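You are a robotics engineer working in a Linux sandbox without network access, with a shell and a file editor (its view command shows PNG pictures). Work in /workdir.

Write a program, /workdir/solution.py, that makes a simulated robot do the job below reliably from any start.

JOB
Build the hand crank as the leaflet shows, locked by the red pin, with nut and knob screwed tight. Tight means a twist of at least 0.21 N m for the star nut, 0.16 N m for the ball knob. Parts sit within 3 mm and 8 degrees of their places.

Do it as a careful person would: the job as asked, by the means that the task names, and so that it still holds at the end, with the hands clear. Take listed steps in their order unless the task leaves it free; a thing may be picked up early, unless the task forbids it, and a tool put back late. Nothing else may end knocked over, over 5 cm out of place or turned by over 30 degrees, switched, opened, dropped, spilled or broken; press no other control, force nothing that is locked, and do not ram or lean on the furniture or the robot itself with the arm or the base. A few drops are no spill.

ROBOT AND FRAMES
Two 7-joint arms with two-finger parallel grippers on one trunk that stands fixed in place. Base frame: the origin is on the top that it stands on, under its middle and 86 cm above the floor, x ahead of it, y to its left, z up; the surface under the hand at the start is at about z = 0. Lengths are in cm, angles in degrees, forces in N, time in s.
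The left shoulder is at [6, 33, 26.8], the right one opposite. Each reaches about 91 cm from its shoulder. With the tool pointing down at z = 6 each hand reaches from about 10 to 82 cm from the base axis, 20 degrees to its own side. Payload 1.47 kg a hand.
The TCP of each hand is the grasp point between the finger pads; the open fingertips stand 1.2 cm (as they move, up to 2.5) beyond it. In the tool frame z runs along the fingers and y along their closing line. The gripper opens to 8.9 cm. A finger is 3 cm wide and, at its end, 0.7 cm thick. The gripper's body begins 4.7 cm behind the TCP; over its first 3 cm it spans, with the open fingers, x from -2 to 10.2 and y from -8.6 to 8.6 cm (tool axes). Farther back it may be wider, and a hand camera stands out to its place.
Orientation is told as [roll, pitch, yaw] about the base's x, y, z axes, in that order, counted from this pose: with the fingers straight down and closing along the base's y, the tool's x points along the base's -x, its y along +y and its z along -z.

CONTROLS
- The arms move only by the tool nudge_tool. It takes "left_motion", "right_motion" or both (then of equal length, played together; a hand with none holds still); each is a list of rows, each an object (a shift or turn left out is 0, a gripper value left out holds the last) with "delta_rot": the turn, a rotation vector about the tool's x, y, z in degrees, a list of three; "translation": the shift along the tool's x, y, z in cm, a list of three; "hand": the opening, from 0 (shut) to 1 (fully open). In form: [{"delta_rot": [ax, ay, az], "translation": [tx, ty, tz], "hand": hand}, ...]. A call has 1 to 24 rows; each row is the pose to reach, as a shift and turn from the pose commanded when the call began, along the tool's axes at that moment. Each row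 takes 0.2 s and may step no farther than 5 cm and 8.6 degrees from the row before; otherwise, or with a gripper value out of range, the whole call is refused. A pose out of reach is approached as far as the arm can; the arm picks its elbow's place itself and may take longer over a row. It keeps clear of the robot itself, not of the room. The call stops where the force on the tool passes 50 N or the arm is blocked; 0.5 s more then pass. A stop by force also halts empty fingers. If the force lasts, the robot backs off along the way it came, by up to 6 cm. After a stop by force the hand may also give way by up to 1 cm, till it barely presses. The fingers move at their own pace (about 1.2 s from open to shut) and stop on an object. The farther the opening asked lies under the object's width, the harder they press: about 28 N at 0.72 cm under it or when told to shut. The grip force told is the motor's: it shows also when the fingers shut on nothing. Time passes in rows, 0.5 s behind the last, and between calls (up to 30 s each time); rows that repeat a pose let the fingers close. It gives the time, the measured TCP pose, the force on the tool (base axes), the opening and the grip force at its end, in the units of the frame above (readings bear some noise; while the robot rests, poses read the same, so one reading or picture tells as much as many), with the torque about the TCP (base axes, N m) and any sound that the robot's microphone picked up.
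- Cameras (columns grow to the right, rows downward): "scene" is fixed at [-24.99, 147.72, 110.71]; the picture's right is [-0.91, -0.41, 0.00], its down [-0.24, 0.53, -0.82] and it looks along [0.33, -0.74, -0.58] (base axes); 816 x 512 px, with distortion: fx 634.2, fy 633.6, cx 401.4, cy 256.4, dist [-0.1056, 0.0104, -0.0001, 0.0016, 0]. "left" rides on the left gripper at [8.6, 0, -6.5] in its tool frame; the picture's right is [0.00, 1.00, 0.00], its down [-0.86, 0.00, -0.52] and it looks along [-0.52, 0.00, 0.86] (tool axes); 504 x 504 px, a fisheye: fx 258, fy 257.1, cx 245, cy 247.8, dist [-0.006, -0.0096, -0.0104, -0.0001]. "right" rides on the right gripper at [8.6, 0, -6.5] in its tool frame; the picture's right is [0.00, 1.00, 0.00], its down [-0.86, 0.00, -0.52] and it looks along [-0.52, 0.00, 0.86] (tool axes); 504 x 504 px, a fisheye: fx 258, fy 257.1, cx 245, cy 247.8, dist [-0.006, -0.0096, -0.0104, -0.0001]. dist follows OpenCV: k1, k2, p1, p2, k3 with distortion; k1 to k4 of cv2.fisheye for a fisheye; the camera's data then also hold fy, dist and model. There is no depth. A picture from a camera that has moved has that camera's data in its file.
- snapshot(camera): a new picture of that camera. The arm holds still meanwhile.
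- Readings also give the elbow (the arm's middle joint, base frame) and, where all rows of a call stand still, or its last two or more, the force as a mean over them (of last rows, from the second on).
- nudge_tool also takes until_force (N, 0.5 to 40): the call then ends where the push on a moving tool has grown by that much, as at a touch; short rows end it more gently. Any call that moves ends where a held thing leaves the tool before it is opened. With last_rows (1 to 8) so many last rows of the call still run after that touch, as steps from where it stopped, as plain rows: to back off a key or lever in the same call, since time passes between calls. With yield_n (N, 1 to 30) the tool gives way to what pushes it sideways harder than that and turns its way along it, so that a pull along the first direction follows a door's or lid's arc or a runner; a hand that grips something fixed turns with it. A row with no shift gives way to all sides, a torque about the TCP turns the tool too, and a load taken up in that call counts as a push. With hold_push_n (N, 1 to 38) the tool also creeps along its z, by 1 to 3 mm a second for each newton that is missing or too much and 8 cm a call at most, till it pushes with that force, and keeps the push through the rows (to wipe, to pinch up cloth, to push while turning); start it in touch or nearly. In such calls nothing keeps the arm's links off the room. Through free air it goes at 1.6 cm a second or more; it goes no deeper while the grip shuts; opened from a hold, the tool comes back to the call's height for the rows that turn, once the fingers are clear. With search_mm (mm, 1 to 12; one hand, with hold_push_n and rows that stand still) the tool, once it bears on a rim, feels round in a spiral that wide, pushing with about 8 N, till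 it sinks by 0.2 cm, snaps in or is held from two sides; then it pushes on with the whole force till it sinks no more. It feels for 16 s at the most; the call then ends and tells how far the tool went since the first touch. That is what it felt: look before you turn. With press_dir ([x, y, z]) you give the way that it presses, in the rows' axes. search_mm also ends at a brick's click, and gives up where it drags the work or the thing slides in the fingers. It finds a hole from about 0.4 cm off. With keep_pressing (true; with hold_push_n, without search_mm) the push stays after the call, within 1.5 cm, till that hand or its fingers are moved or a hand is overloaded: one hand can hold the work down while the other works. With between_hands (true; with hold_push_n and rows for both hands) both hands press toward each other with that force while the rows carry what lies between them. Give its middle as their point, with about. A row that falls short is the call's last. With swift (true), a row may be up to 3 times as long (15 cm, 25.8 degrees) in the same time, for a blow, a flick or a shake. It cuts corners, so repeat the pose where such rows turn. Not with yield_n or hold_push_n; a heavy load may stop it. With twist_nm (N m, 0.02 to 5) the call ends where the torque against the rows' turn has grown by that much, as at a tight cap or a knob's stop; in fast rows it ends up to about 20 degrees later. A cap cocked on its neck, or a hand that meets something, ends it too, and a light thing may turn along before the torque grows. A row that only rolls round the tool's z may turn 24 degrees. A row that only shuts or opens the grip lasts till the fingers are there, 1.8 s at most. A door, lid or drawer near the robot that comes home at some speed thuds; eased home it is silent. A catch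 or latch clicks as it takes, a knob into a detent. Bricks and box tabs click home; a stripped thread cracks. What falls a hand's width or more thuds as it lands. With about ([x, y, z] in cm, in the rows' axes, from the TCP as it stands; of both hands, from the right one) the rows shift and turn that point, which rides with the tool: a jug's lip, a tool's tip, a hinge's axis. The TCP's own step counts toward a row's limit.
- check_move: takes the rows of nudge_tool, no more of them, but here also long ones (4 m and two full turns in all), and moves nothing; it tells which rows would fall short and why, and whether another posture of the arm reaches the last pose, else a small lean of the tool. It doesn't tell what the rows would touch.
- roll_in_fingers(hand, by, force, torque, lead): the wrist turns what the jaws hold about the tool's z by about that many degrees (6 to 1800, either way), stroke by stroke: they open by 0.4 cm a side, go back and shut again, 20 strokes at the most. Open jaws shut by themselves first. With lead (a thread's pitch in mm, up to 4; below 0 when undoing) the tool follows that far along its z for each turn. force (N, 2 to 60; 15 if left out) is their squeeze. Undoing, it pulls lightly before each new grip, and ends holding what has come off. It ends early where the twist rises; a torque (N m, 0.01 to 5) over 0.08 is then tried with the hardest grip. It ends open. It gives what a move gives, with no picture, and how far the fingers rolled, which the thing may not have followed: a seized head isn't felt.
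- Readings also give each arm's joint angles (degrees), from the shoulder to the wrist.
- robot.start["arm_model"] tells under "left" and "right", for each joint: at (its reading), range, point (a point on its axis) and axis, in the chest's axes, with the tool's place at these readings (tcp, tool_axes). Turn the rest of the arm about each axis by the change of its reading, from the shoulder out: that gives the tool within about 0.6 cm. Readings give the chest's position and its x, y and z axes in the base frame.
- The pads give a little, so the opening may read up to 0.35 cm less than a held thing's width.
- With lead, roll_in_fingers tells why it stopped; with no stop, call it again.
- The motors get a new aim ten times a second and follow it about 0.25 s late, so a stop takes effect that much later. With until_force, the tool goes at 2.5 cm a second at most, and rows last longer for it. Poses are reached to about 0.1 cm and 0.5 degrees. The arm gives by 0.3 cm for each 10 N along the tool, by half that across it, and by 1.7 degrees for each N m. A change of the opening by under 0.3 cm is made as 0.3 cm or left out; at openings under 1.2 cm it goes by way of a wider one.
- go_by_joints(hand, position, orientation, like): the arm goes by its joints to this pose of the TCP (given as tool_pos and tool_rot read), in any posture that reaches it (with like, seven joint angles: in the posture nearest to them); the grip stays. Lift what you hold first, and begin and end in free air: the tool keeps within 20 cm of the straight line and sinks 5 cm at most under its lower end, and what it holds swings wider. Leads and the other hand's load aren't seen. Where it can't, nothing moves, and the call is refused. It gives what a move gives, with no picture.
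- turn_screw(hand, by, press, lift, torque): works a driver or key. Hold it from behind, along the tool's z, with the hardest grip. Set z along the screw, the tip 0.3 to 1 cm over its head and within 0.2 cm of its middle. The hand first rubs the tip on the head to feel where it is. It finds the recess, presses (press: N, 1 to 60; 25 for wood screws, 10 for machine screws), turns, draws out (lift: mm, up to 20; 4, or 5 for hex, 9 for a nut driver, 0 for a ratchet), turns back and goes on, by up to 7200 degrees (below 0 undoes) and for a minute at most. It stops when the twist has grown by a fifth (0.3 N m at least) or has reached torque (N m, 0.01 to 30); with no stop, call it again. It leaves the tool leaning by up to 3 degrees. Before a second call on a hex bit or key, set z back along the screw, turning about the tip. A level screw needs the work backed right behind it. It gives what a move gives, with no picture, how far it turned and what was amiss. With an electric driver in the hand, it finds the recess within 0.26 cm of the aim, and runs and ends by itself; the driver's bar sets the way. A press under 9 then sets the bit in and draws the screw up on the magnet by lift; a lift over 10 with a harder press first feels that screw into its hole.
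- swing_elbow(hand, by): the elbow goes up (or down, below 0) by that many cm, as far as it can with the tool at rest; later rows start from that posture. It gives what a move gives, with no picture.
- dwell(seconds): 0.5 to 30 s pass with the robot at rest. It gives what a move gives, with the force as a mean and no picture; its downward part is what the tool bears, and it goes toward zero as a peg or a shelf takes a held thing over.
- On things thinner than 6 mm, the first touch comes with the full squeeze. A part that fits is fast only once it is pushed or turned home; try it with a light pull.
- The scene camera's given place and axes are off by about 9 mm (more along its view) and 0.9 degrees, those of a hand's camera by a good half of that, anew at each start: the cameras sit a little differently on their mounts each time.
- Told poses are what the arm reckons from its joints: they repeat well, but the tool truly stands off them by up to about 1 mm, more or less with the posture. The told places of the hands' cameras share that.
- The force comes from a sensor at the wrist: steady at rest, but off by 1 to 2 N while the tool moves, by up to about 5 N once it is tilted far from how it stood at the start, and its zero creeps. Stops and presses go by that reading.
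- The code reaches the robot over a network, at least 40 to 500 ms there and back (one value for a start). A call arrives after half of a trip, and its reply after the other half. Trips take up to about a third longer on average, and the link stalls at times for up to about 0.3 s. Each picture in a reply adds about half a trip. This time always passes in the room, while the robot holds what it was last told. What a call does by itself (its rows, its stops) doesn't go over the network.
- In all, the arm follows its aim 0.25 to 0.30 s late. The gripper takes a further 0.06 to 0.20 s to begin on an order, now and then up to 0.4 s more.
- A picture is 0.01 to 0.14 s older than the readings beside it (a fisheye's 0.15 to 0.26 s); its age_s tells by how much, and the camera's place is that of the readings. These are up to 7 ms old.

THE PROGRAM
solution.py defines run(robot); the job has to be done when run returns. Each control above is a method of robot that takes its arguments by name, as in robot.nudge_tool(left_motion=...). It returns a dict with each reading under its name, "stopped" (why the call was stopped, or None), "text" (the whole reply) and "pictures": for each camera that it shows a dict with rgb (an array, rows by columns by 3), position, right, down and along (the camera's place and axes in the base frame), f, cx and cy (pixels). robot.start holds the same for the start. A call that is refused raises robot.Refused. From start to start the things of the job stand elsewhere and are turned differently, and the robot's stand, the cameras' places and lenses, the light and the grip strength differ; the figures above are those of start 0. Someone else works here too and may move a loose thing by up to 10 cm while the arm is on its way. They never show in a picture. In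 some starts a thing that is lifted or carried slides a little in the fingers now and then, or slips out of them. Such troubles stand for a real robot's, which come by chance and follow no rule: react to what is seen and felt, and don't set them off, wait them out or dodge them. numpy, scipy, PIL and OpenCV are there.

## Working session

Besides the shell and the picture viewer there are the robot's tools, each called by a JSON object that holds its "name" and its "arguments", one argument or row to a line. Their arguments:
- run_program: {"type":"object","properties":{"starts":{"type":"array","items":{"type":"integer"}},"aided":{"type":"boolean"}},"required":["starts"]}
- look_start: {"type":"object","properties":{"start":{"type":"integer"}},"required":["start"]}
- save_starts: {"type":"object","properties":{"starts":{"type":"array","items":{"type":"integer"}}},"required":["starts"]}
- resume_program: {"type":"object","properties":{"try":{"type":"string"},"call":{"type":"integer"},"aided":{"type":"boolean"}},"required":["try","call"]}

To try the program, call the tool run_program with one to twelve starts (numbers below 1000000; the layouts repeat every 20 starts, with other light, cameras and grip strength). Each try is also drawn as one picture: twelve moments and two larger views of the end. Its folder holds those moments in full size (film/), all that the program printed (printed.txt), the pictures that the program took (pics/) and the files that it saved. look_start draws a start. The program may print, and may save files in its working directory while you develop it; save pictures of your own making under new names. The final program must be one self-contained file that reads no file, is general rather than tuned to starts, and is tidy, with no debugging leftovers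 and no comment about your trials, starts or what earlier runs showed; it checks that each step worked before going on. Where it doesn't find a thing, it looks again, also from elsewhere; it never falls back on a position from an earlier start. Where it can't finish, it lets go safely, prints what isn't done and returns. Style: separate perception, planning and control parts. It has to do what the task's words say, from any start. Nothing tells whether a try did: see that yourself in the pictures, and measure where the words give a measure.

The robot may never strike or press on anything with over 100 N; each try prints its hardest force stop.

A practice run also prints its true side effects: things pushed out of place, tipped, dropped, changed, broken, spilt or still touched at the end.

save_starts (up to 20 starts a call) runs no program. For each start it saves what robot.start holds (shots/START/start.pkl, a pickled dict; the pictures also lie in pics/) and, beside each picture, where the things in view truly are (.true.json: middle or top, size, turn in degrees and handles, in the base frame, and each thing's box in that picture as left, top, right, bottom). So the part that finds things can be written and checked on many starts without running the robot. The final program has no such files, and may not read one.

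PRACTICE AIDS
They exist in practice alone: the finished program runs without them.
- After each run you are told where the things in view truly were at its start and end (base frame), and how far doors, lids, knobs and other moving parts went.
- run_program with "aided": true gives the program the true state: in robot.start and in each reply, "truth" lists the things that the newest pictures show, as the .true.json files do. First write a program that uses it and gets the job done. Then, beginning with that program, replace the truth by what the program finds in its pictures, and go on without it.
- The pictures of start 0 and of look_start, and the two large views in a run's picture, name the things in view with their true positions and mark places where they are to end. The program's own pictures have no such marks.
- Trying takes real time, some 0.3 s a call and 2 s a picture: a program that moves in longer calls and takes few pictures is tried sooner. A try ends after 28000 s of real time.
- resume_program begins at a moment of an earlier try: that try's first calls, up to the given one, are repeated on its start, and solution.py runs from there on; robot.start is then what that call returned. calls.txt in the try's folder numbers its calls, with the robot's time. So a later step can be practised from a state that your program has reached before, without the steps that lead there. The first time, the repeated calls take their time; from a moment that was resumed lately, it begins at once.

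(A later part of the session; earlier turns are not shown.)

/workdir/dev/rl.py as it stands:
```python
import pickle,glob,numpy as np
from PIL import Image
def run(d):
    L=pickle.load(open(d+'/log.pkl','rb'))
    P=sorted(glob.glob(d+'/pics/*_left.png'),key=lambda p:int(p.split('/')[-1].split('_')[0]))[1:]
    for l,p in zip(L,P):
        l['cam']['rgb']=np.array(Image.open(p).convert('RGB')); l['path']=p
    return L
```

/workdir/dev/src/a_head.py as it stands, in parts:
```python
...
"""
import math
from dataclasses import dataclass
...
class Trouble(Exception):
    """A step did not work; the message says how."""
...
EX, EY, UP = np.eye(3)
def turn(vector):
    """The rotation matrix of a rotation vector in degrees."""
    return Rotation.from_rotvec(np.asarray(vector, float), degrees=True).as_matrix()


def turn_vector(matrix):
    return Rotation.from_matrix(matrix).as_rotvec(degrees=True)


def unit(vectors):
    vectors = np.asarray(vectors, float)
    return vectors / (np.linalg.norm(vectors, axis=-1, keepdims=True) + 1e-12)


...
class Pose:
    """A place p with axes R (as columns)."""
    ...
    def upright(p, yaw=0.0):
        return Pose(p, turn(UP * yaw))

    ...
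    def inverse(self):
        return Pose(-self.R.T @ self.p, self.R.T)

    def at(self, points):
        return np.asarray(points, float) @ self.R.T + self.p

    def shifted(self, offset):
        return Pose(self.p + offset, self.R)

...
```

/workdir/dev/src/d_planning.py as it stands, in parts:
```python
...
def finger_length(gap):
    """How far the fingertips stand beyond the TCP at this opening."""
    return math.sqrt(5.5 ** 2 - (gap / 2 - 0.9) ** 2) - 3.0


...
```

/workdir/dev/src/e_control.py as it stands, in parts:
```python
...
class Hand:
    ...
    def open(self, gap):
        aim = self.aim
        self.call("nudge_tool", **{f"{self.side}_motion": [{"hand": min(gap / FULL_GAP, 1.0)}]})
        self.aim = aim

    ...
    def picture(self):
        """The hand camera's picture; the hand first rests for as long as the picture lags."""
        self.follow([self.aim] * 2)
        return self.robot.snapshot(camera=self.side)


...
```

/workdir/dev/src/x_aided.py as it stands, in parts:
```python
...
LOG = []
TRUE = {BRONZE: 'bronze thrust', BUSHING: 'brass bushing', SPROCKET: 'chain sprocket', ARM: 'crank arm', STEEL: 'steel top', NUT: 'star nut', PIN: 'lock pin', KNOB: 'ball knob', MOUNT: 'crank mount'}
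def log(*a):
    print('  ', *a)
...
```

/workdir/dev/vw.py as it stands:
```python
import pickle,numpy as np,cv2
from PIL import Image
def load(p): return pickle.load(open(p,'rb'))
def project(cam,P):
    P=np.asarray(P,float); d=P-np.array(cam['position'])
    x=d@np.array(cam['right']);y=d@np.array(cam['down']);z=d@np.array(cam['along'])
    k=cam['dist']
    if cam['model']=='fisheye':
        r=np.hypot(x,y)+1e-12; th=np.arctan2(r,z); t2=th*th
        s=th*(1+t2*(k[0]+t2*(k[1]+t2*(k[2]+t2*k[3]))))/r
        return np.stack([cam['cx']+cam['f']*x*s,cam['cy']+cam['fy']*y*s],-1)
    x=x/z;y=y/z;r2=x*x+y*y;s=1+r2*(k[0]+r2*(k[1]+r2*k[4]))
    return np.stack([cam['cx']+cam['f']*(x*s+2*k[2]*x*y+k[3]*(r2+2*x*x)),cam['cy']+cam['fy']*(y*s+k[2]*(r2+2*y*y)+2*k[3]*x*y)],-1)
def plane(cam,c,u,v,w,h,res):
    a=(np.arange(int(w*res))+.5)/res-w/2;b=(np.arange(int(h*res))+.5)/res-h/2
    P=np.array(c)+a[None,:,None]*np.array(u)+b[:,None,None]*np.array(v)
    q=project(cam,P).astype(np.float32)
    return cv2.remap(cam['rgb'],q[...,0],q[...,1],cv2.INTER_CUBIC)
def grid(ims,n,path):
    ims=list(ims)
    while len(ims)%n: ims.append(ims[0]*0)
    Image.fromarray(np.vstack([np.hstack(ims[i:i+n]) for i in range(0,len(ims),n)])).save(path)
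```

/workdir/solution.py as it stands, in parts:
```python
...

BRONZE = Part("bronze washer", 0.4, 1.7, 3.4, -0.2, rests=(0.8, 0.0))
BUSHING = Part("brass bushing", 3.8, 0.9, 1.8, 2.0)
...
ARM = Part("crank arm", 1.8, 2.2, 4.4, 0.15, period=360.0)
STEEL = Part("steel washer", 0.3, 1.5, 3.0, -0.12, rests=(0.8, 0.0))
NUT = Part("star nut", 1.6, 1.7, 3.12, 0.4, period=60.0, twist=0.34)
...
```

View /workdir/v/a.png

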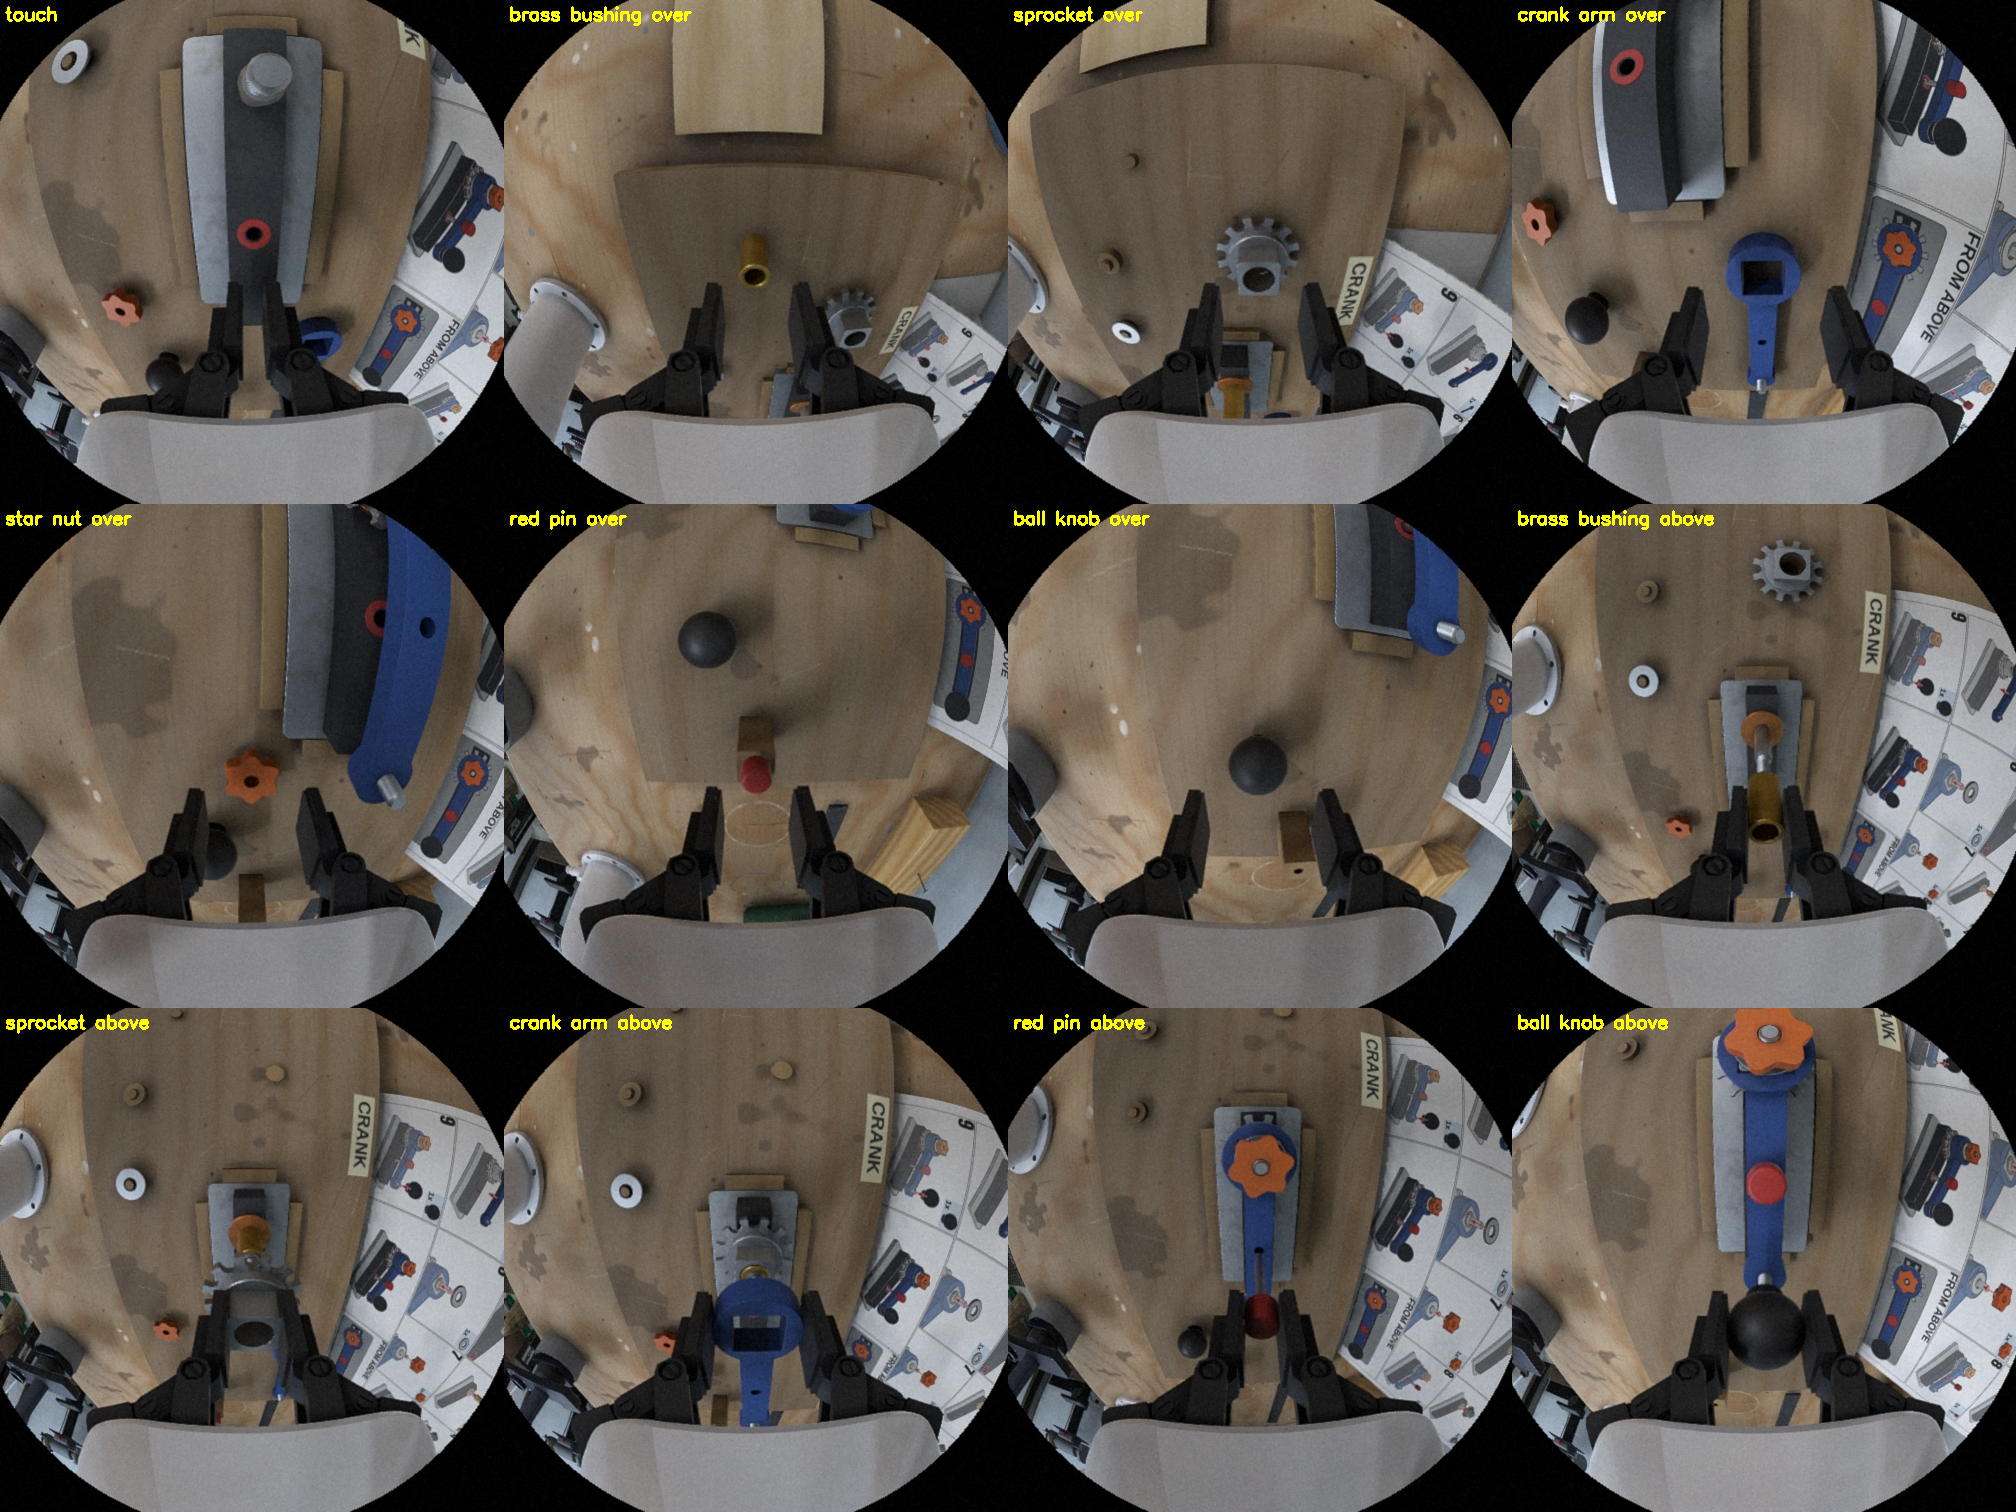

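```bash
cd /workdir/dev/src; cat > b_parts.py <<'E'

# =============================================================================
# The kit. A part's frame lies at the middle of its foot, with z up its bore.
# The x axis of the mount points from the spindle to the red hole, and that of
# the crank arm from the hub to the stud.
# =============================================================================

BOARD_THICKNESS = 3.3
BAR_TOP, SHOULDER_TOP, SPINDLE_TOP = 3.3, 7.65, 9.6     # over the mount's foot
PIN_RADIUS, STUD_RADIUS = 6.5, 12.5                     # from the spindle
SPROCKET_SHOULDER, ARM_TOP, STUD_TOP = 1.9, 1.2, 2.5    # over the part's foot
SHANK = 5.15
THREAD_PITCH = 0.125

BORE, MAIN, METAL, DARK = range(4)                      # what a layer of a solid is made of


def rosette(radii, count, x=0.0):
    """An outline that runs through the radii count times round."""
    radii = np.tile(radii, count)
    angles = np.linspace(0, 2 * np.pi, len(radii), endpoint=False)
    return np.stack([x + radii * np.cos(angles), radii * np.sin(angles)], 1)


def disc(radius, x=0.0):
    return rosette([radius], 72, x)


def oblong(first, last, width, corner=0.05):
    rim = disc(corner)
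    return rim + np.where(rim >= 0, [last - corner, width / 2 - corner], [first + corner, corner - width / 2])


class Solid:
    """A shape built of upright layers (outline, bottom, top, stuff) and at most one ball (height, radius).

    It is kept as voxels, as samples of its sharp edges and as samples of its walls.
    """

    CELL, SPACING, PROBE = 0.06, 0.12, 0.11

    def __init__(self, *layers, ball=None):
        body = layers + tuple(self._slices(*ball) if ball else ())
        corners = np.vstack([np.c_[outline, np.full(len(outline), z)] for outline, *zs, _ in body for z in zs])
        self.low = corners.min(0) - 0.3
        self.cells = np.zeros(((corners.max(0) + 0.3 - self.low) / self.CELL).astype(int), np.uint8)
        for outline, bottom, top, stuff in body:
            mask = np.zeros(self.cells.shape[:2], np.uint8)
            cv2.fillPoly(mask, [np.int32(((outline - self.low[:2]) / self.CELL - 0.5)[:, ::-1] * 16)], 1, shift=4)
            first, last = np.round((np.array([bottom, top]) - self.low[2]) / self.CELL).astype(int)
            self.cells[mask > 0, first:last] = stuff
        levels = sorted({z for _, *zs, _ in layers for z in zs})
        self.edges = np.vstack([self._edges(layer, z) for layer in layers for z in levels
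                                if layer[1] <= z <= layer[2]])
        self.walls = np.vstack([self._wall(layer) for layer in layers] + ([self._dome(*ball)] if ball else []))
        main = (np.argwhere(self.cells == MAIN) + 0.5) * self.CELL + self.low
        self.core = main[np.random.default_rng(0).choice(len(main), 120, replace=False)]
        self.centre = main.mean(0)
        outside = np.vstack([self.edges[:, 0], self.walls[:, 0]])
        self.skin = outside[np.unique(np.round(outside / 0.4), axis=0, return_index=True)[1]]
        self.reach = np.linalg.norm(self.skin - self.centre, axis=1).max()

    def stuff(self, points):
        index = np.clip(((points - self.low) / self.CELL).astype(int), 0, np.array(self.cells.shape) - 1)
        return self.cells[index[..., 0], index[..., 1], index[..., 2]]

    def _slices(self, height, radius):
        for z in np.arange(self.CELL / 2 - radius, radius, self.CELL):
            yield disc(math.sqrt(radius ** 2 - z ** 2)), height + z - self.CELL / 2, height + z + self.CELL / 2, MAIN

    def _trace(self, layer, z, spacing):
        """Evenly spaced points of a layer's outline, with their tangents and outward normals."""
        loop = np.vstack([layer[0], layer[0][:1]])
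        run = np.r_[0, np.cumsum(np.linalg.norm(np.diff(loop, axis=0), axis=1))]
        marks = np.linspace(0, run[-1], max(int(run[-1] / spacing), 24), endpoint=False)
        points, ahead, behind = (np.stack([np.interp(marks + lead, run, column, period=run[-1]) for column in loop.T]
                                          + [np.full(len(marks), z)], 1) for lead in (0, 0.04, -0.04))
        tangents = unit(ahead - behind)
        return points, tangents, np.cross(tangents, UP) * (-1 if layer[3] == BORE else 1)

    def _edges(self, layer, z):
        """Rows of (point, tangent, way out) where the solid has a convex edge or changes its colour."""
        points, tangents, normals = self._trace(layer, z, self.SPACING)
        ways = np.array([side * normals + lift * UP for side in (-1, 1) for lift in (-1, 1)])
        around = self.stuff(points + ways * self.PROBE)
        filled = (around != BORE).sum(0)
        mixed = around.max(0) != np.where(around == BORE, 255, around).min(0)
        keep = ((filled == 1) & (around[:2].max(0) != BORE)) | (mixed & (filled > 1) & (filled < 4))
        out = unit((ways * (around == BORE)[..., None]).sum(0))
        return np.stack([points, tangents, out], 1)[keep]

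    def _wall(self, layer):
        """Rows of (point, normal) on the open sides of a layer."""
        points, _, normals = self._trace(layer, 0.0, self.SPACING * 0.8)
        heights = np.arange(layer[1] + 0.1, layer[2] - 0.05, self.SPACING * 1.5)
        points, normals = np.vstack([points + UP * z for z in heights]), np.tile(normals, (len(heights), 1))
        keep = ((self.stuff(points + normals * self.PROBE) == BORE)
                & (self.stuff(points - normals * self.PROBE) != BORE))
        return np.stack([points, normals], 1)[keep]

    def _dome(self, height, radius):
        index = np.arange(1500)
        z, angle = 1 - (index + 0.5) / 750, index * 2.39996
        normals = np.stack([np.sqrt(1 - z * z) * np.cos(angle), np.sqrt(1 - z * z) * np.sin(angle), z], 1)
        points = UP * height + normals * radius
        return np.stack([points, normals], 1)[self.stuff(points + normals * self.PROBE) == BORE]

    def contours(self, eye):
        """Rows of (point, tangent, way out) of the edges and outlines that an eye may see."""
        points, normals = self.walls[:, 0], self.walls[:, 1]
        sight = unit(points - eye)
        limb = np.abs((sight * normals).sum(1)) < 0.06
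        limbs = np.stack([points, unit(np.cross(normals, sight)), normals], 1)[limb]
        return np.vstack([self.edges, limbs])


def tube(outer, inner, height):
    return Solid((disc(outer), 0, height, MAIN), (disc(inner), 0, height, BORE))


@dataclass(frozen=True, eq=False)
class Part:
    name: str
    solid: Solid
    colour: str
    height: float
    width: float = 0.0      # between the fingers
    tips: float = 0.0       # height of the fingertips over its foot when it is held
    period: float = 0.0     # it can be gripped again after this turn; 0 if it is round
    rests: tuple = (0.0,)   # heights over the board at which its foot may stand
    twist: float = 0.0      # torque that it is screwed to


MOUNT = Part("mount", Solid(
    (oblong(-3.5, 13.5, 7.0, 0.6), 0, 0.8, METAL), (oblong(-2.5, 13.5, 2.5), 0.8, BAR_TOP, DARK),
    (disc(0.6), BAR_TOP, SHOULDER_TOP, METAL), (disc(0.4), SHOULDER_TOP, SPINDLE_TOP, METAL),
    (disc(0.85, PIN_RADIUS), BAR_TOP - 0.3, BAR_TOP, MAIN), (disc(0.37, PIN_RADIUS), 1.2, BAR_TOP, BORE)),
    "red", SPINDLE_TOP, period=360.0)
BRONZE = Part("bronze washer", tube(1.7, 0.63, 0.4), "bronze", 0.4, 3.4, -0.2, rests=(0.8, 0.0))
BUSHING = Part("brass bushing", tube(0.9, 0.625, 3.8), "brass", 3.8, 1.8, 2.0)
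SPROCKET = Part("sprocket", Solid(
    (disc(1.75), 0, SPROCKET_SHOULDER, MAIN),
    (rosette([2.65, 2.65, 2.3, 2.1, 2.05, 2.05, 2.05, 2.1, 2.3, 2.65], 12), 0.8, 1.15, MAIN),
    (oblong(-1.2, 1.2, 2.4, 0.1), SPROCKET_SHOULDER, 3.7, MAIN), (disc(0.92), 0, 3.7, BORE)),
    "grey", 3.7, 2.4, 2.1, period=90.0)
ARM = Part("crank arm", Solid(
    (oblong(0, STUD_RADIUS, 1.9), 0, ARM_TOP, MAIN), (disc(2.2), 0, 1.8, MAIN),
    (disc(1.3, STUD_RADIUS), 0, ARM_TOP, MAIN), (disc(0.4, STUD_RADIUS), ARM_TOP, STUD_TOP, METAL),
    (oblong(-1.23, 1.23, 2.46), 0, 1.8, BORE), (disc(0.325, PIN_RADIUS), 0, ARM_TOP, BORE)),
    "blue", 1.8, 4.4, 0.15, period=360.0)
STEEL = Part("steel washer", tube(1.5, 0.625, 0.3), "grey", 0.3, 3.0, -0.12, rests=(0.8, 0.0))
NUT = Part("star nut", Solid(
    (rosette([1.7, 1.66, 1.5, 1.38, 1.33, 1.38, 1.5, 1.66], 6), 0, 1.6, MAIN), (disc(0.42), 0, 1.6, BORE)),
    "orange", 1.6, 3.12, 0.4, period=60.0, twist=0.34)
PIN = Part("red pin", Solid((disc(0.3), 0, SHANK, METAL), (disc(0.9), SHANK, 6.8, MAIN)),
           "red", 6.8, 1.8, 5.4, rests=(0.2,))
KNOB = Part("ball knob", Solid((disc(1.0), 0, 1.0, MAIN), (disc(0.42), 0, 0.4, BORE), ball=(2.3, 1.9)),
            "black", 4.2, 3.8, 1.0, twist=0.27)

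LEAFLET_ORDER = (BRONZE, BUSHING, SPROCKET, ARM, STEEL, NUT, PIN, KNOB)


# The gripper, in the tool's frame.

FULL_GAP = 8.9


def finger_length(gap):
    """How far the fingertips stand beyond the TCP at this opening."""
    return math.sqrt(5.5 ** 2 - (gap / 2 - 0.9) ** 2) - 3.0


def box_distance(points, low, high):
    beyond = np.maximum(np.subtract(low, points), np.subtract(points, high))
    return np.linalg.norm(np.maximum(beyond, 0), axis=-1) + np.minimum(beyond.max(-1), 0)


def finger_distance(points, gap):
    """How far points lie from the fingers, which grow wider and thicker towards the palm."""
    x, y, back = np.abs(points[..., 0]), np.abs(points[..., 1]) - gap / 2, finger_length(gap) - points[..., 2]
    half_width, thickness = np.clip(0.9 + 0.25 * back, 0.9, 1.7), np.clip(0.3 + 0.55 * back, 0.7, 4.4)
    beyond = np.stack([x - half_width, np.maximum(-y, (y - thickness) * 0.88), np.maximum(-back, back - 11)], -1)
    return np.linalg.norm(np.maximum(beyond, 0), axis=-1) + np.minimum(beyond.max(-1), 0)


def palm_distance(points):
    return box_distance(points, [-3.7, -6.0, -30.0], [3.7, 6.0, -4.7])


def camera_distance(points):
    return box_distance(points, [0.0, -2.5, -12.0], [10.4, 2.5, -4.7])
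E
cat > c_perception.py <<'E'

# =============================================================================
# Perception
# =============================================================================

class View:
    """A picture of the hand's fisheye camera, with the hand's pose and opening at that time."""

    def __init__(self, picture, tool, gap):
        self.rgb, self.tool, self.gap = picture["rgb"], tool, gap
        self.told = Pose(picture["position"], np.stack([picture["right"], picture["down"], picture["along"]], 1))
        self.camera = self.told
        self.focal, self.middle = np.array([picture["f"], picture["fy"]]), np.array([picture["cx"], picture["cy"]])
        self.bulge = np.r_[picture["dist"][3::-1], 1.0]
        light = self.rgb.astype(np.float32)
        self.tone = cv2.GaussianBlur(np.log(light + 0.25 * np.median(light[100:300, 130:370])), (0, 0), 0.6)

    def project(self, points):
        local = (points - self.camera.p) @ self.camera.R
        radius = np.hypot(local[..., 0], local[..., 1]) + 1e-9
        angle = np.minimum(np.arctan2(radius, local[..., 2]), 1.3)
        return self.middle + self.focal * local[..., :2] * (angle * np.polyval(self.bulge, angle ** 2) / radius)[..., None]

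    def rays(self, pixels):
        """Unit rays through the pixels, in the camera's own axes."""
        plane = (pixels - self.middle) / self.focal
        bent = angle = np.linalg.norm(plane, axis=-1, keepdims=True) + 1e-9
        for _ in range(6):
            angle = bent / np.polyval(self.bulge, angle ** 2)
        return np.concatenate([plane / bent * np.sin(angle), np.cos(angle)], -1)

    def sample(self, image, pixels):
        """The image at a two-dimensional array of pixels."""
        return cv2.remap(image, pixels.astype(np.float32), None, cv2.INTER_LINEAR)

    def shows(self, points, things=()):
        """Which points lie in the picture, hidden neither by the hand nor by things (solid, pose)."""
        pixels = self.project(points)
        seen = ((np.linalg.norm(pixels - self.middle, axis=1) < 260) & (pixels.min(1) > 6)
                & (pixels < np.array(self.rgb.shape[1::-1]) - 7).all(1))
        tool = self.tool.inverse()
        eye, ends = tool.at(self.camera.p), tool.at(points)
        lengths = np.linalg.norm(ends - eye, axis=1)
        path = eye + unit(ends - eye)[:, None] * np.minimum(np.arange(4, 15, 0.35), lengths[:, None])[..., None]
        seen &= (np.minimum(finger_distance(path, self.gap), palm_distance(path)) > 0).all(1)
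        back = unit(self.camera.p - points)
        for solid, pose in things:
            offset = pose.at(solid.centre) - points
            near = np.flatnonzero(seen & (np.linalg.norm(np.cross(offset, back), axis=1) < solid.reach))
            middle = (offset[near] * back[near]).sum(1, keepdims=True)
            steps = np.maximum(middle + np.arange(-solid.reach, solid.reach, 0.2), 0.05)
            path = pose.inverse().at(points[near, None] + back[near, None] * steps[..., None])
            seen[near] = (solid.stuff(path) == BORE).all(1)
        return seen


def calibrate(views, height):
    """The pose of the camera in its told frame, from surface marks seen at different turns of the hand."""
    sift, matcher, marks, pairs = cv2.SIFT_create(contrastThreshold=0.008), cv2.BFMatcher(), [], []
    span = np.arange(-26, 26, 1 / 12)
    for view in views:
        under = (view.camera.p + view.tool.p)[:2] / 2
        ground = np.stack([*np.meshgrid(span + under[0], span + under[1]), np.full((len(span),) * 2, height)], -1)
        plan = cv2.cvtColor(view.sample(view.rgb, view.project(ground)), cv2.COLOR_RGB2GRAY)
        keys, traits = sift.detectAndCompute(plan, None)
        spots = np.c_[np.array([key.pt for key in keys]) / 12 + span[0] + under, np.full(len(keys), height)]
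        clear = view.shows(spots)
        marks.append((spots[clear], traits[clear], view.rays(view.project(spots[clear]))))
    for (i, a), (j, b) in itertools.combinations(enumerate(marks), 2):
        for best, second in matcher.knnMatch(a[1], b[1], k=2):
            if (best.distance < 0.7 * second.distance
                    and np.linalg.norm(a[0][best.queryIdx] - b[0][best.trainIdx]) < 4):
                pairs.append([i, j, *a[2][best.queryIdx], *b[2][best.trainIdx]])
    if len(pairs) < 60:
        raise Trouble("too few marks were seen to calibrate the hand camera")
    pairs = np.array(pairs)
    first, second = pairs[:, :2].T.astype(int)

    def misses(x):
        cameras = [view.told @ Pose(x[:3], turn(x[3:])) for view in views]
        places, axes = np.array([c.p for c in cameras]), np.array([c.R for c in cameras])
        a = np.einsum("nij,nj->ni", axes[first], pairs[:, 2:5])
        b = np.einsum("nij,nj->ni", axes[second], pairs[:, 5:8])
        ranges = (places[first, 2] - height) / -a[:, 2] + (places[second, 2] - height) / -b[:, 2]
        apart = ((places[second] - places[first]) * unit(np.cross(a, b))).sum(1)
        return np.r_[apart / ranges * 2 * views[0].focal[0], x / 0.5]

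    x = least_squares(misses, np.zeros(6), loss="cauchy", f_scale=0.7).x
    return Pose(x[:3], turn(x[3:]))


class Outline:
    """A solid's visible edges in some views, matched to the edges in the pictures."""

    CLEAR_EDGE = 0.09       # change of tone per pixel that counts as a full edge

    def __init__(self, solid, pose, views, others=()):
        self.solid, self.samples = solid, []
        for view in views:
            rows = solid.contours(pose.inverse().at(view.camera.p))
            rows = rows[::len(rows) // 500 + 1]
            rows = rows[view.shows(pose.at(rows[:, 0] + 0.12 * rows[:, 2]), [(solid, pose), *others])]
            if len(rows) >= 12:
                self.samples.append((view, rows[:, 0], rows[:, 1]))

    def displaced(self, pose, change):
        """The pose shifted, and turned about the solid's centre, in its own axes."""
        centre, spin = self.solid.centre, turn(change[3:])
        return pose @ Pose(change[:3] + centre - spin @ centre, spin)

    def profiles(self, pose, reach):
        """Edge strength across each sample in half pixels, and how the sample moves with the pose."""
        offsets = np.arange(-reach - 0.5, reach + 0.6, 0.5)
        strengths, motions = [], []
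        for view, points, tangents in self.samples:
            pixels = view.project(pose.at(points))
            along = unit(view.project(pose.at(points + 0.02 * tangents)) - pixels)
            across = along[:, ::-1] * [1, -1]
            lines = pixels[:, None] + across[:, None] * offsets[:, None]
            tone = sum(view.sample(view.tone, lines + along[:, None] * side) for side in (-1, 0, 1)) / 3
            slope = tone[:, 2:] - tone[:, :-2]
            grey = slope.mean(-1, keepdims=True)
            strengths.append(np.sqrt(grey[..., 0] ** 2 + 2 * ((slope - grey) ** 2).sum(-1)))
            motions.append(np.stack([((view.project(self.displaced(pose, step).at(points)) - pixels) * across).sum(1)
                                     for step in np.eye(6) * 0.01], 1) / 0.01)
        return offsets[1:-1], np.vstack(strengths), np.vstack(motions)

    def slide(self, pose, spread):
        """The best of many poses within the spread."""
        offsets, strength, motion = self.profiles(pose, 14)
        gain = cv2.GaussianBlur(np.minimum(strength / self.CLEAR_EDGE, 1), (9, 1), 1.8)
        gain -= gain.mean(1, keepdims=True)
        pick = slice(None, None, len(gain) // 400 + 1)
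        gain, motion = gain[pick], motion[pick]
        random, best = np.random.default_rng(0), np.zeros(6)
        for scale in (1.0, 0.4):
            trials = best + random.normal(size=(1200, 6)) * spread * scale * random.random((1200, 1)) ** 0.3
            trials[0] = best
            columns = np.clip(np.round((trials @ motion.T - offsets[0]) * 2).astype(int), 0, len(offsets) - 1)
            merit = gain[np.arange(len(gain)), columns].mean(1)
            best = trials[np.argmax(merit - 0.008 * ((trials / (spread + 1e-9)) ** 2).sum(1))]
        return self.displaced(pose, best)

    def snap(self, pose, start, spread, width):
        """One least-squares step towards the edges within about width pixels, held to start by the spread."""
        offsets, strength, motion = self.profiles(pose, 4)
        inner = strength[:, 1:-1]
        peaks = (inner >= strength[:, :-2]) & (inner > strength[:, 2:])
        merit = peaks * np.sqrt(inner / self.CLEAR_EDGE) * np.exp(-0.5 * (offsets[1:-1] / width) ** 2)
        rows, column = np.arange(len(merit)), merit.argmax(1)
        left, top, right = (strength[rows, column + step] for step in range(3))
        misses = offsets[column + 1] + np.clip(0.25 * (right - left) / (2 * top - left - right + 1e-9), -0.25, 0.25)
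        weights = np.minimum(top / self.CLEAR_EDGE, 1) ** 2 * (merit[rows, column] > 0)
        centre = self.solid.centre
        drift = np.r_[(pose.at(centre) - start.at(centre)) @ pose.R, turn_vector(start.R.T @ pose.R)]
        stiffness, change = 1 / (spread + 1e-4) ** 2, np.zeros(6)
        for _ in range(4):
            weighted = motion.T * weights / (1 + ((misses - motion @ change) / (0.5 * width)) ** 2) * 0.5
            change = np.linalg.solve(weighted @ motion + np.diag(stiffness), weighted @ misses - stiffness * drift)
        return self.displaced(pose, change)

    def match(self, pose):
        """How well the edges are there, from 0 to 1: strong, and stronger than what lies beside them."""
        offsets, strength, _ = self.profiles(pose, 4)
        strength = np.minimum(strength / self.CLEAR_EDGE, 1.5)
        on = strength[:, np.abs(offsets) <= 0.5].max(1)
        return float(np.clip(on - np.percentile(strength, 40, axis=1), 0, 0.6).mean() / 0.6)


def fit(solid, start, views, spread, others=()):
    """The pose near start whose edges match the pictures best, and that match.

    The spread tells how far it may shift along and turn about its own x, y and z.
    """
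    spread, pose = np.array(spread, float), start
    outline = Outline(solid, pose, views, others)
    if not outline.samples:
        return start, 0.0
    pose = outline.slide(pose, spread)
    outline = Outline(solid, pose, views, others)
    if not outline.samples:
        return start, 0.0
    for width in (2.5, 2.0, 1.5, 1.2, 1.0):
        pose = outline.snap(pose, start, spread, width)
    return pose, outline.match(pose)
E
sed -i 's/^import math$/import itertools\nimport math/' a_head.py
cd ..; cat > pl.py <<'E'
import sys,time,pickle,os
src=''.join(open('/workdir/dev/src/'+f).read() for f in ['a_head.py','b_parts.py','c_perception.py'])
exec(compile(src,'src','exec'))
from rl import run as loadrun
from vw import grid
np.set_printoptions(precision=2,suppress=True,linewidth=160)
TRUE = {BRONZE: 'bronze thrust', BUSHING: 'brass bushing', SPROCKET: 'chain sprocket', ARM: 'crank arm', STEEL: 'steel top', NUT: 'star nut', PIN: 'lock pin', KNOB: 'ball knob', MOUNT: 'crank mount'}
def true_pose(part, truth):
    for t in truth:
        if TRUE[part] in t['name']:
            P = Pose.upright(t['centre'], t['yaw'])
            if part is ARM: P = P @ Pose(R=turn(EY * t['tilt']))
            return P @ Pose({ARM: [-5.8, 0, -1.25], MOUNT: [-5, 0, -4.8]}.get(part, [0, 0, -part.height / 2]))
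def views(name):
    L=loadrun('/workdir/runs/'+name); V=[]
    for l in L:
        v=View(l['cam'],Pose(*l['tool']),l['gap']); v.tag=l['tag']; v.truth=l['truth']; V.append(v)
    return V
def calibrated(name):
    V=views(name); S=[v for v in V if v.tag=='survey']
    f='/workdir/dev/cal_'+name+'.pkl'
    if os.path.exists(f): C=Pose(*pickle.load(open(f,'rb')))
    else:
        C=calibrate(S,3.3)
        for v in S: v.camera=v.told@C
        T=true_pose(MOUNT,S[1].truth)
        m,q=fit(MOUNT.solid,T,S,[.3,.3,.6,0,0,2]); dz=T.p[2]-m.p[2]
        print('cal',C.p,turn_vector(C.R),'mount',m.p-T.p,round(m.yaw,2),q)
        C=C.shifted(S[0].told.R.T@UP*dz); pickle.dump((C.p,C.R),open(f,'wb'))
    for v in V: v.camera=v.told@C
    return V
def overlay(v,solid,pose,others=(),size=400,pad=1.25,col=(0,255,0),text=''):
    c=v.project(pose.at(solid.skin)); mid=(c.min(0)+c.max(0))/2; r=max((c.max(0)-c.min(0)).max()/2*pad,15); k=size/2/r
    M=np.array([[k,0,size/2-k*mid[0]],[0,k,size/2-k*mid[1]]])
    im=cv2.warpAffine(v.rgb,M,(size,size),flags=cv2.INTER_CUBIC)
    im=np.uint8(255*(im/255)**.7)
    for _,p,t in Outline(solid,pose,[v],others).samples:
        for q in v.project(pose.at(p))*k+M[:,2]: cv2.circle(im,tuple(np.int32(q*16)),14,col,-1,cv2.LINE_AA,4)
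    cv2.putText(im,text,(3,14),0,.45,(255,255,0),1)
    return im
RUNS=['027_start7','028_start0','028_start2','028_start3','028_start9']
E
cat > t1.py <<'E'
t=__import__('time').time()
from pl import *
print(time.time()-t,[(p.name,len(p.solid.edges),len(p.solid.walls),len(p.solid.skin)) for p in TRUE])
for r in RUNS:
    t=time.time(); V=calibrated(r); print(r,time.time()-t)
V=calibrated('028_start3'); T={v.tag:v for v in V}
ims=[]
for tag,p in [('touch',MOUNT),('bronze washer done',MOUNT),('bronze washer over',BRONZE),('brass bushing over',BUSHING),('sprocket top',SPROCKET),('sprocket over',SPROCKET),('crank arm top',ARM),('crank arm over',ARM),('steel washer over',STEEL),('star nut over',NUT),('red pin over',PIN),('ball knob over',KNOB)]:
    v=T[tag]; P=true_pose(p,v.truth); t=time.time(); Q,q=fit(p.solid,P,[v],[.3,.3,0,0,0,3]); print(tag,Q.p-P.p,round(Q.yaw-P.yaw,1),round(q,2),round(time.time()-t,2))
    ims.append(overlay(v,p.solid,Q,size=500,text=tag))
grid(ims,4,'../v/a.png')
E
python t1.py
```

```text
1.0859143733978271 [('bronze washer', 240, 304, 72), ('brass bushing', 158, 2058, 240), ('sprocket', 735, 3576, 586), ('crank arm', 899, 4234, 627), ('steel washer', 220, 138, 76), ('star nut', 226, 1242, 220), ('red pin', 142, 1194, 192), ('ball knob', 76, 1728, 396), ('mount', 1574, 8792, 1191)]
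cal [   -0.12  2150.95 -3559.69] [ -6.14 -10.43  -6.4 ] mount [ 0.05 -0.07 -0.  ] -90.06 0.33946695923805237
027_start7 4.271520614624023
cal [   0.36  121.57 -201.92] [ 0.29  0.09 -0.28] mount [-0.74  0.16 -0.07] -88.57 0.24361124634742737
028_start0 2.4299123287200928
cal [   11.89  3550.24 -5873.35] [  0.09  13.1  -32.39] mount [-0.08 -0.    0.  ] -89.94 0.1205897256731987
028_start2 3.533560037612915
cal [  -1.66  438.94 -729.65] [ 0.07 -0.07  4.43] mount [ 0.1  -0.   -0.01] -89.86 0.10563890635967255
028_start3 4.037694692611694
cal [   -2.76   814.14 -1348.2 ] [3.64 0.18 0.03] mount [-0.15  0.02  0.  ] -89.79 0.1863534152507782
028_start9 2.9198336601257324
touch [-0.01  0.01 -0.  ] 0.1 0.11 0.03
bronze washer done [-0.02  0.05 -0.  ] 0.2 0.16 0.03
bronze washer over [ 0. -0.  0.] -0.0 0.09 0.02
brass bushing over [-0.   -0.01  0.  ] -0.0 0.08 0.03
sprocket top [ 0.07 -0.03  0.  ] -0.0 0.34 0.03
sprocket over [ 0. -0.  0.] -0.0 0.07 0.03
crank arm top [ 0.21 -0.06  0.  ] 1.5 0.4 0.03
crank arm over [ 0.75 -0.03  0.  ] -0.2 0.83 0.03
steel washer over [-0.02 -0.01  0.  ] -0.0 0.28 0.02
star nut over [0.06 0.02 0.  ] -0.0 0.08 0.03
red pin over [ 0.01 -0.   -0.  ] -0.0 0.06 0.02
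ball knob over [-0. -0.  0.] -0.0 0.07 0.02
```

View /workdir/v/a.png

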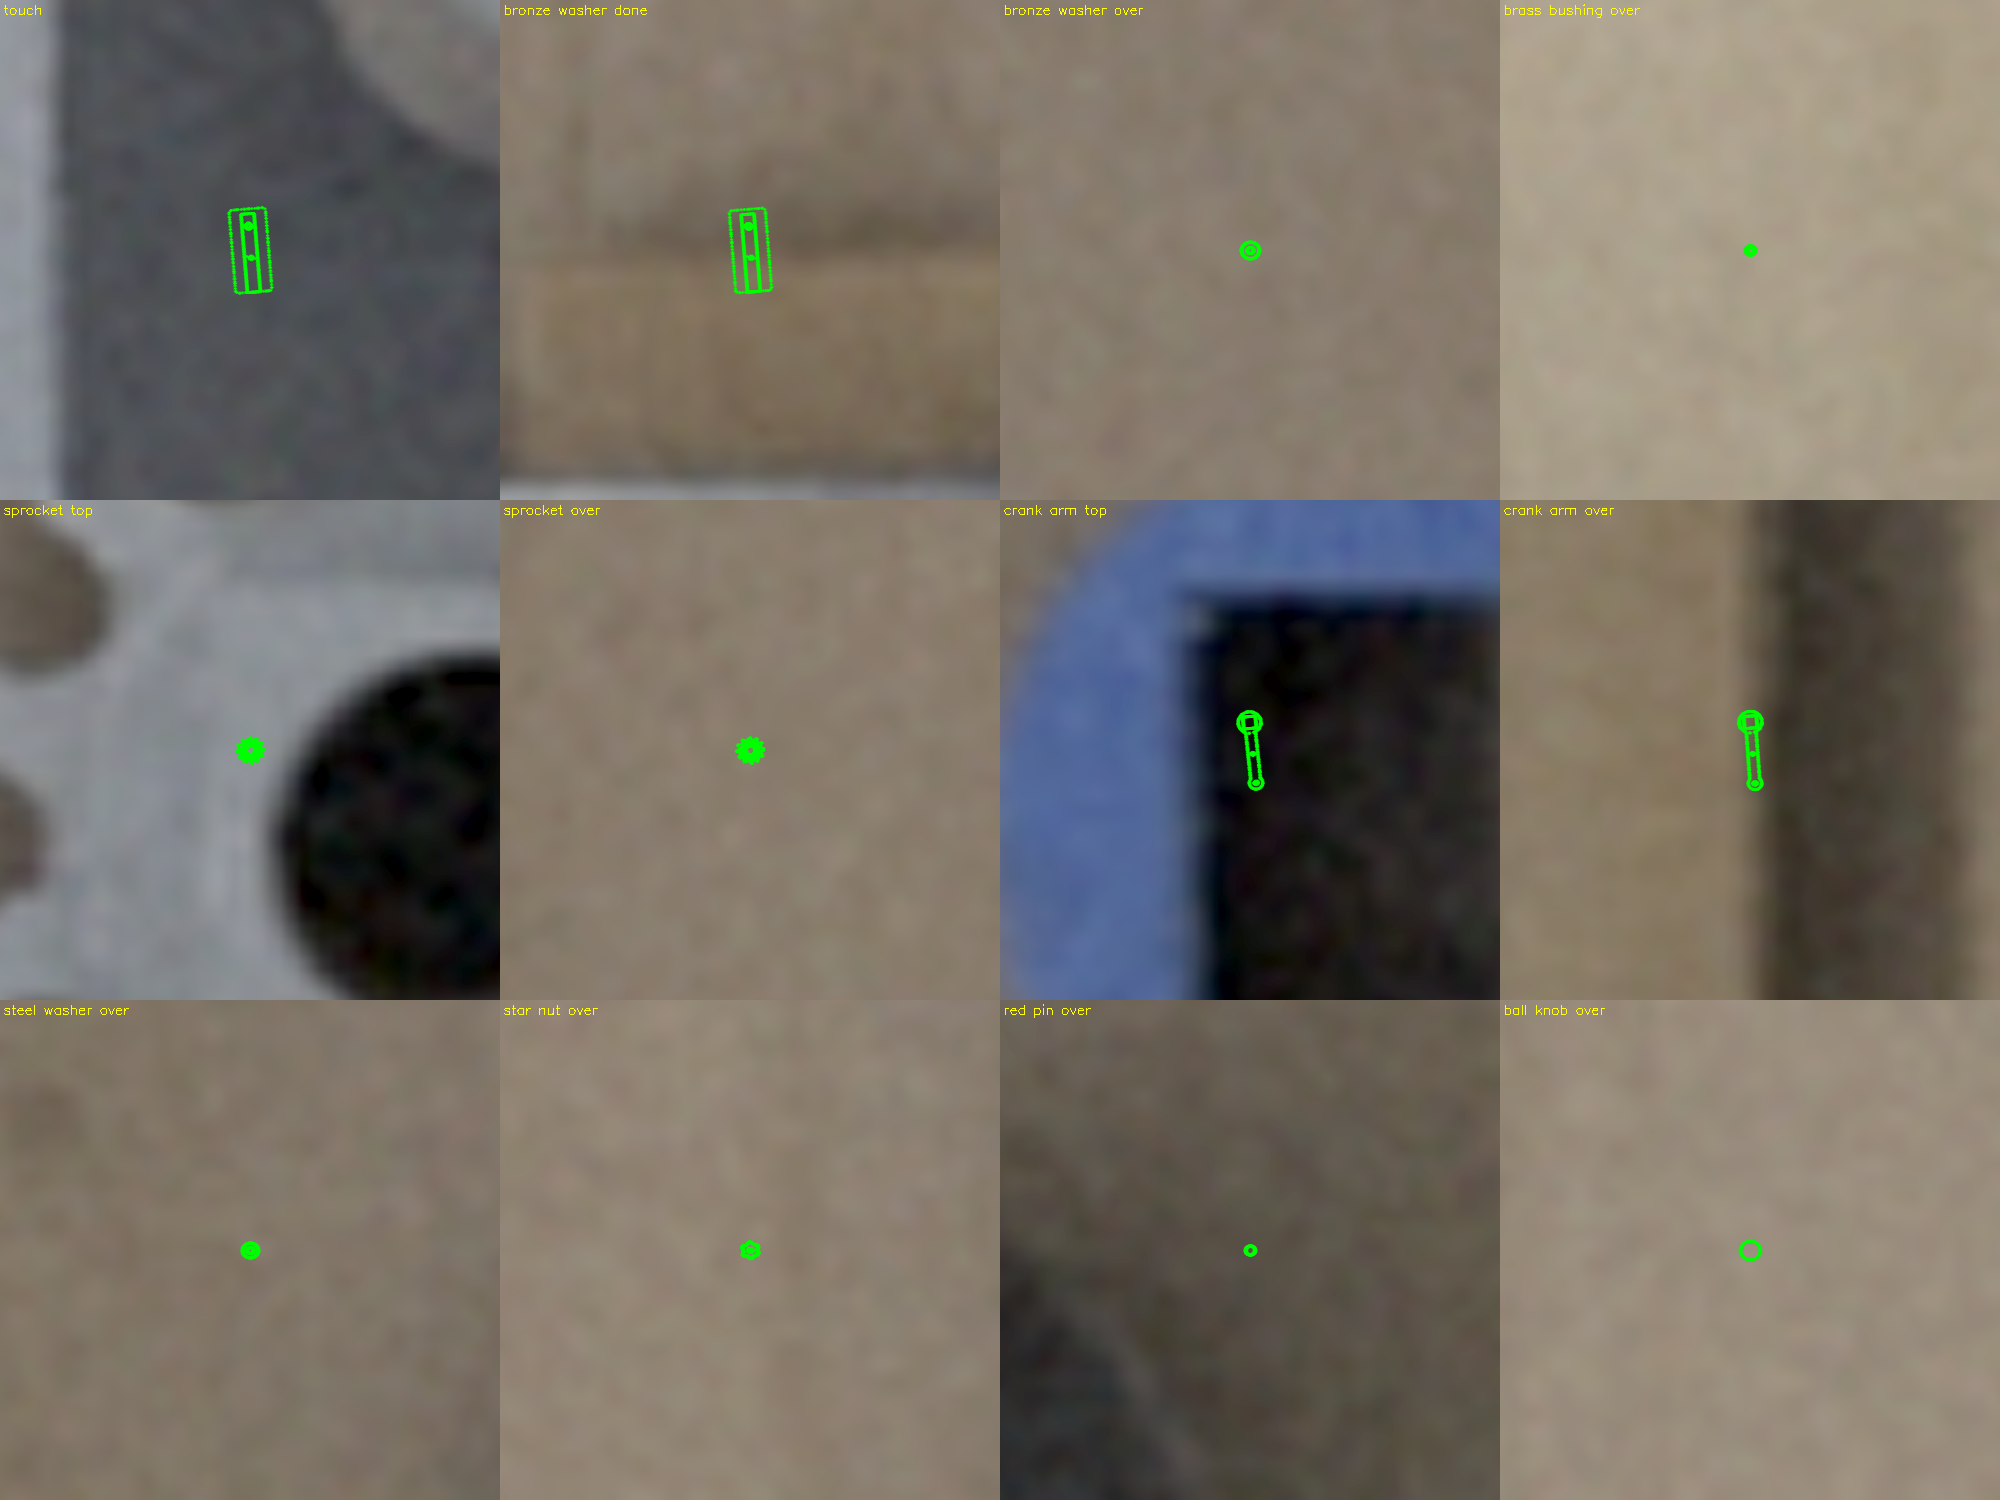

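```bash
cd /workdir/dev; rm cal_*; python - <<'E'
s=open('src/c_perception.py').read()
a=s.index("    def misses(x):"); b=s.index("    x = least_squares")
s=s[:a]+'''    pixels_per_cm = views[0].focal[0] / np.mean([view.told.p[2] - height for view in views])

    def misses(x):
        cameras = [view.told @ Pose(x[:3], turn(x[3:])) for view in views]
        places, axes = np.array([c.p for c in cameras]), np.array([c.R for c in cameras])
        a = np.einsum("nij,nj->ni", axes[first], pairs[:, 2:5])
        b = np.einsum("nij,nj->ni", axes[second], pairs[:, 5:8])
        apart = ((places[second] - places[first]) * unit(np.cross(a, b))).sum(1)
        return np.r_[apart * pixels_per_cm, x / 0.5]

'''+s[b:]
open('src/c_perception.py','w').write(s)
E
python t1.py
```

```text
0.45030760765075684 [('bronze washer', 240, 304, 72), ('brass bushing', 158, 2058, 240), ('sprocket', 735, 3576, 586), ('crank arm', 899, 4234, 627), ('steel washer', 220, 138, 76), ('star nut', 226, 1242, 220), ('red pin', 142, 1194, 192), ('ball knob', 76, 1728, 396), ('mount', 1574, 8792, 1191)]
cal [ 0.38 -3.49  6.37] [ 0.55 -0.31 -0.21] mount [-0.02  0.31 -0.07] -89.91 0.33637094497680664
027_start7 3.2086336612701416
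cal [ 0.64 -0.05 -0.75] [ 0.41 -0.16 -0.28] mount [-0.13 -0.01  0.62] -90.0 0.8141939043998718
028_start0 2.1322522163391113
cal [-0.14  0.16  0.35] [-0.24 -0.44 -0.19] mount [0.04 0.19 0.35] -89.92 0.8370479345321655
028_start2 3.039673089981079
cal [-0.44 -0.13 -0.7 ] [0.17 0.29 0.15] mount [ 0.04  0.09 -0.33] -90.0 0.825692355632782
028_start3 3.780484199523926
cal [-0.05  0.87  0.12] [ 0.23 -0.08 -0.36] mount [ 0.08 -0.04  0.83] -90.02 0.7867909073829651
028_start9 2.5287678241729736
touch [0.05 0.05 0.  ] -0.1 0.87 0.03
bronze washer done [-0.02  0.01  0.  ] 0.3 0.85 0.03
bronze washer over [ 0.03  0.1  -0.  ] 0.1 0.82 0.02
brass bushing over [ 0.06  0.07 -0.  ] -0.2 0.78 0.02
sprocket top [0.04 0.06 0.  ] -0.7 0.69 0.03
sprocket over [0.02 0.08 0.  ] -0.7 0.64 0.02
crank arm top [0.09 0.03 0.  ] -0.1 0.88 0.03
crank arm over [ 0.06  0.1  -0.  ] -0.2 0.8 0.03
steel washer over [0.03 0.03 0.  ] 0.1 0.88 0.02
star nut over [ 0.08  0.12 -0.  ] -0.4 0.82 0.02
red pin over [ 0.09  0.05 -0.  ] -0.0 0.58 0.02
ball knob over [ 0.04  0.03 -0.  ] -0.1 0.98 0.01
```

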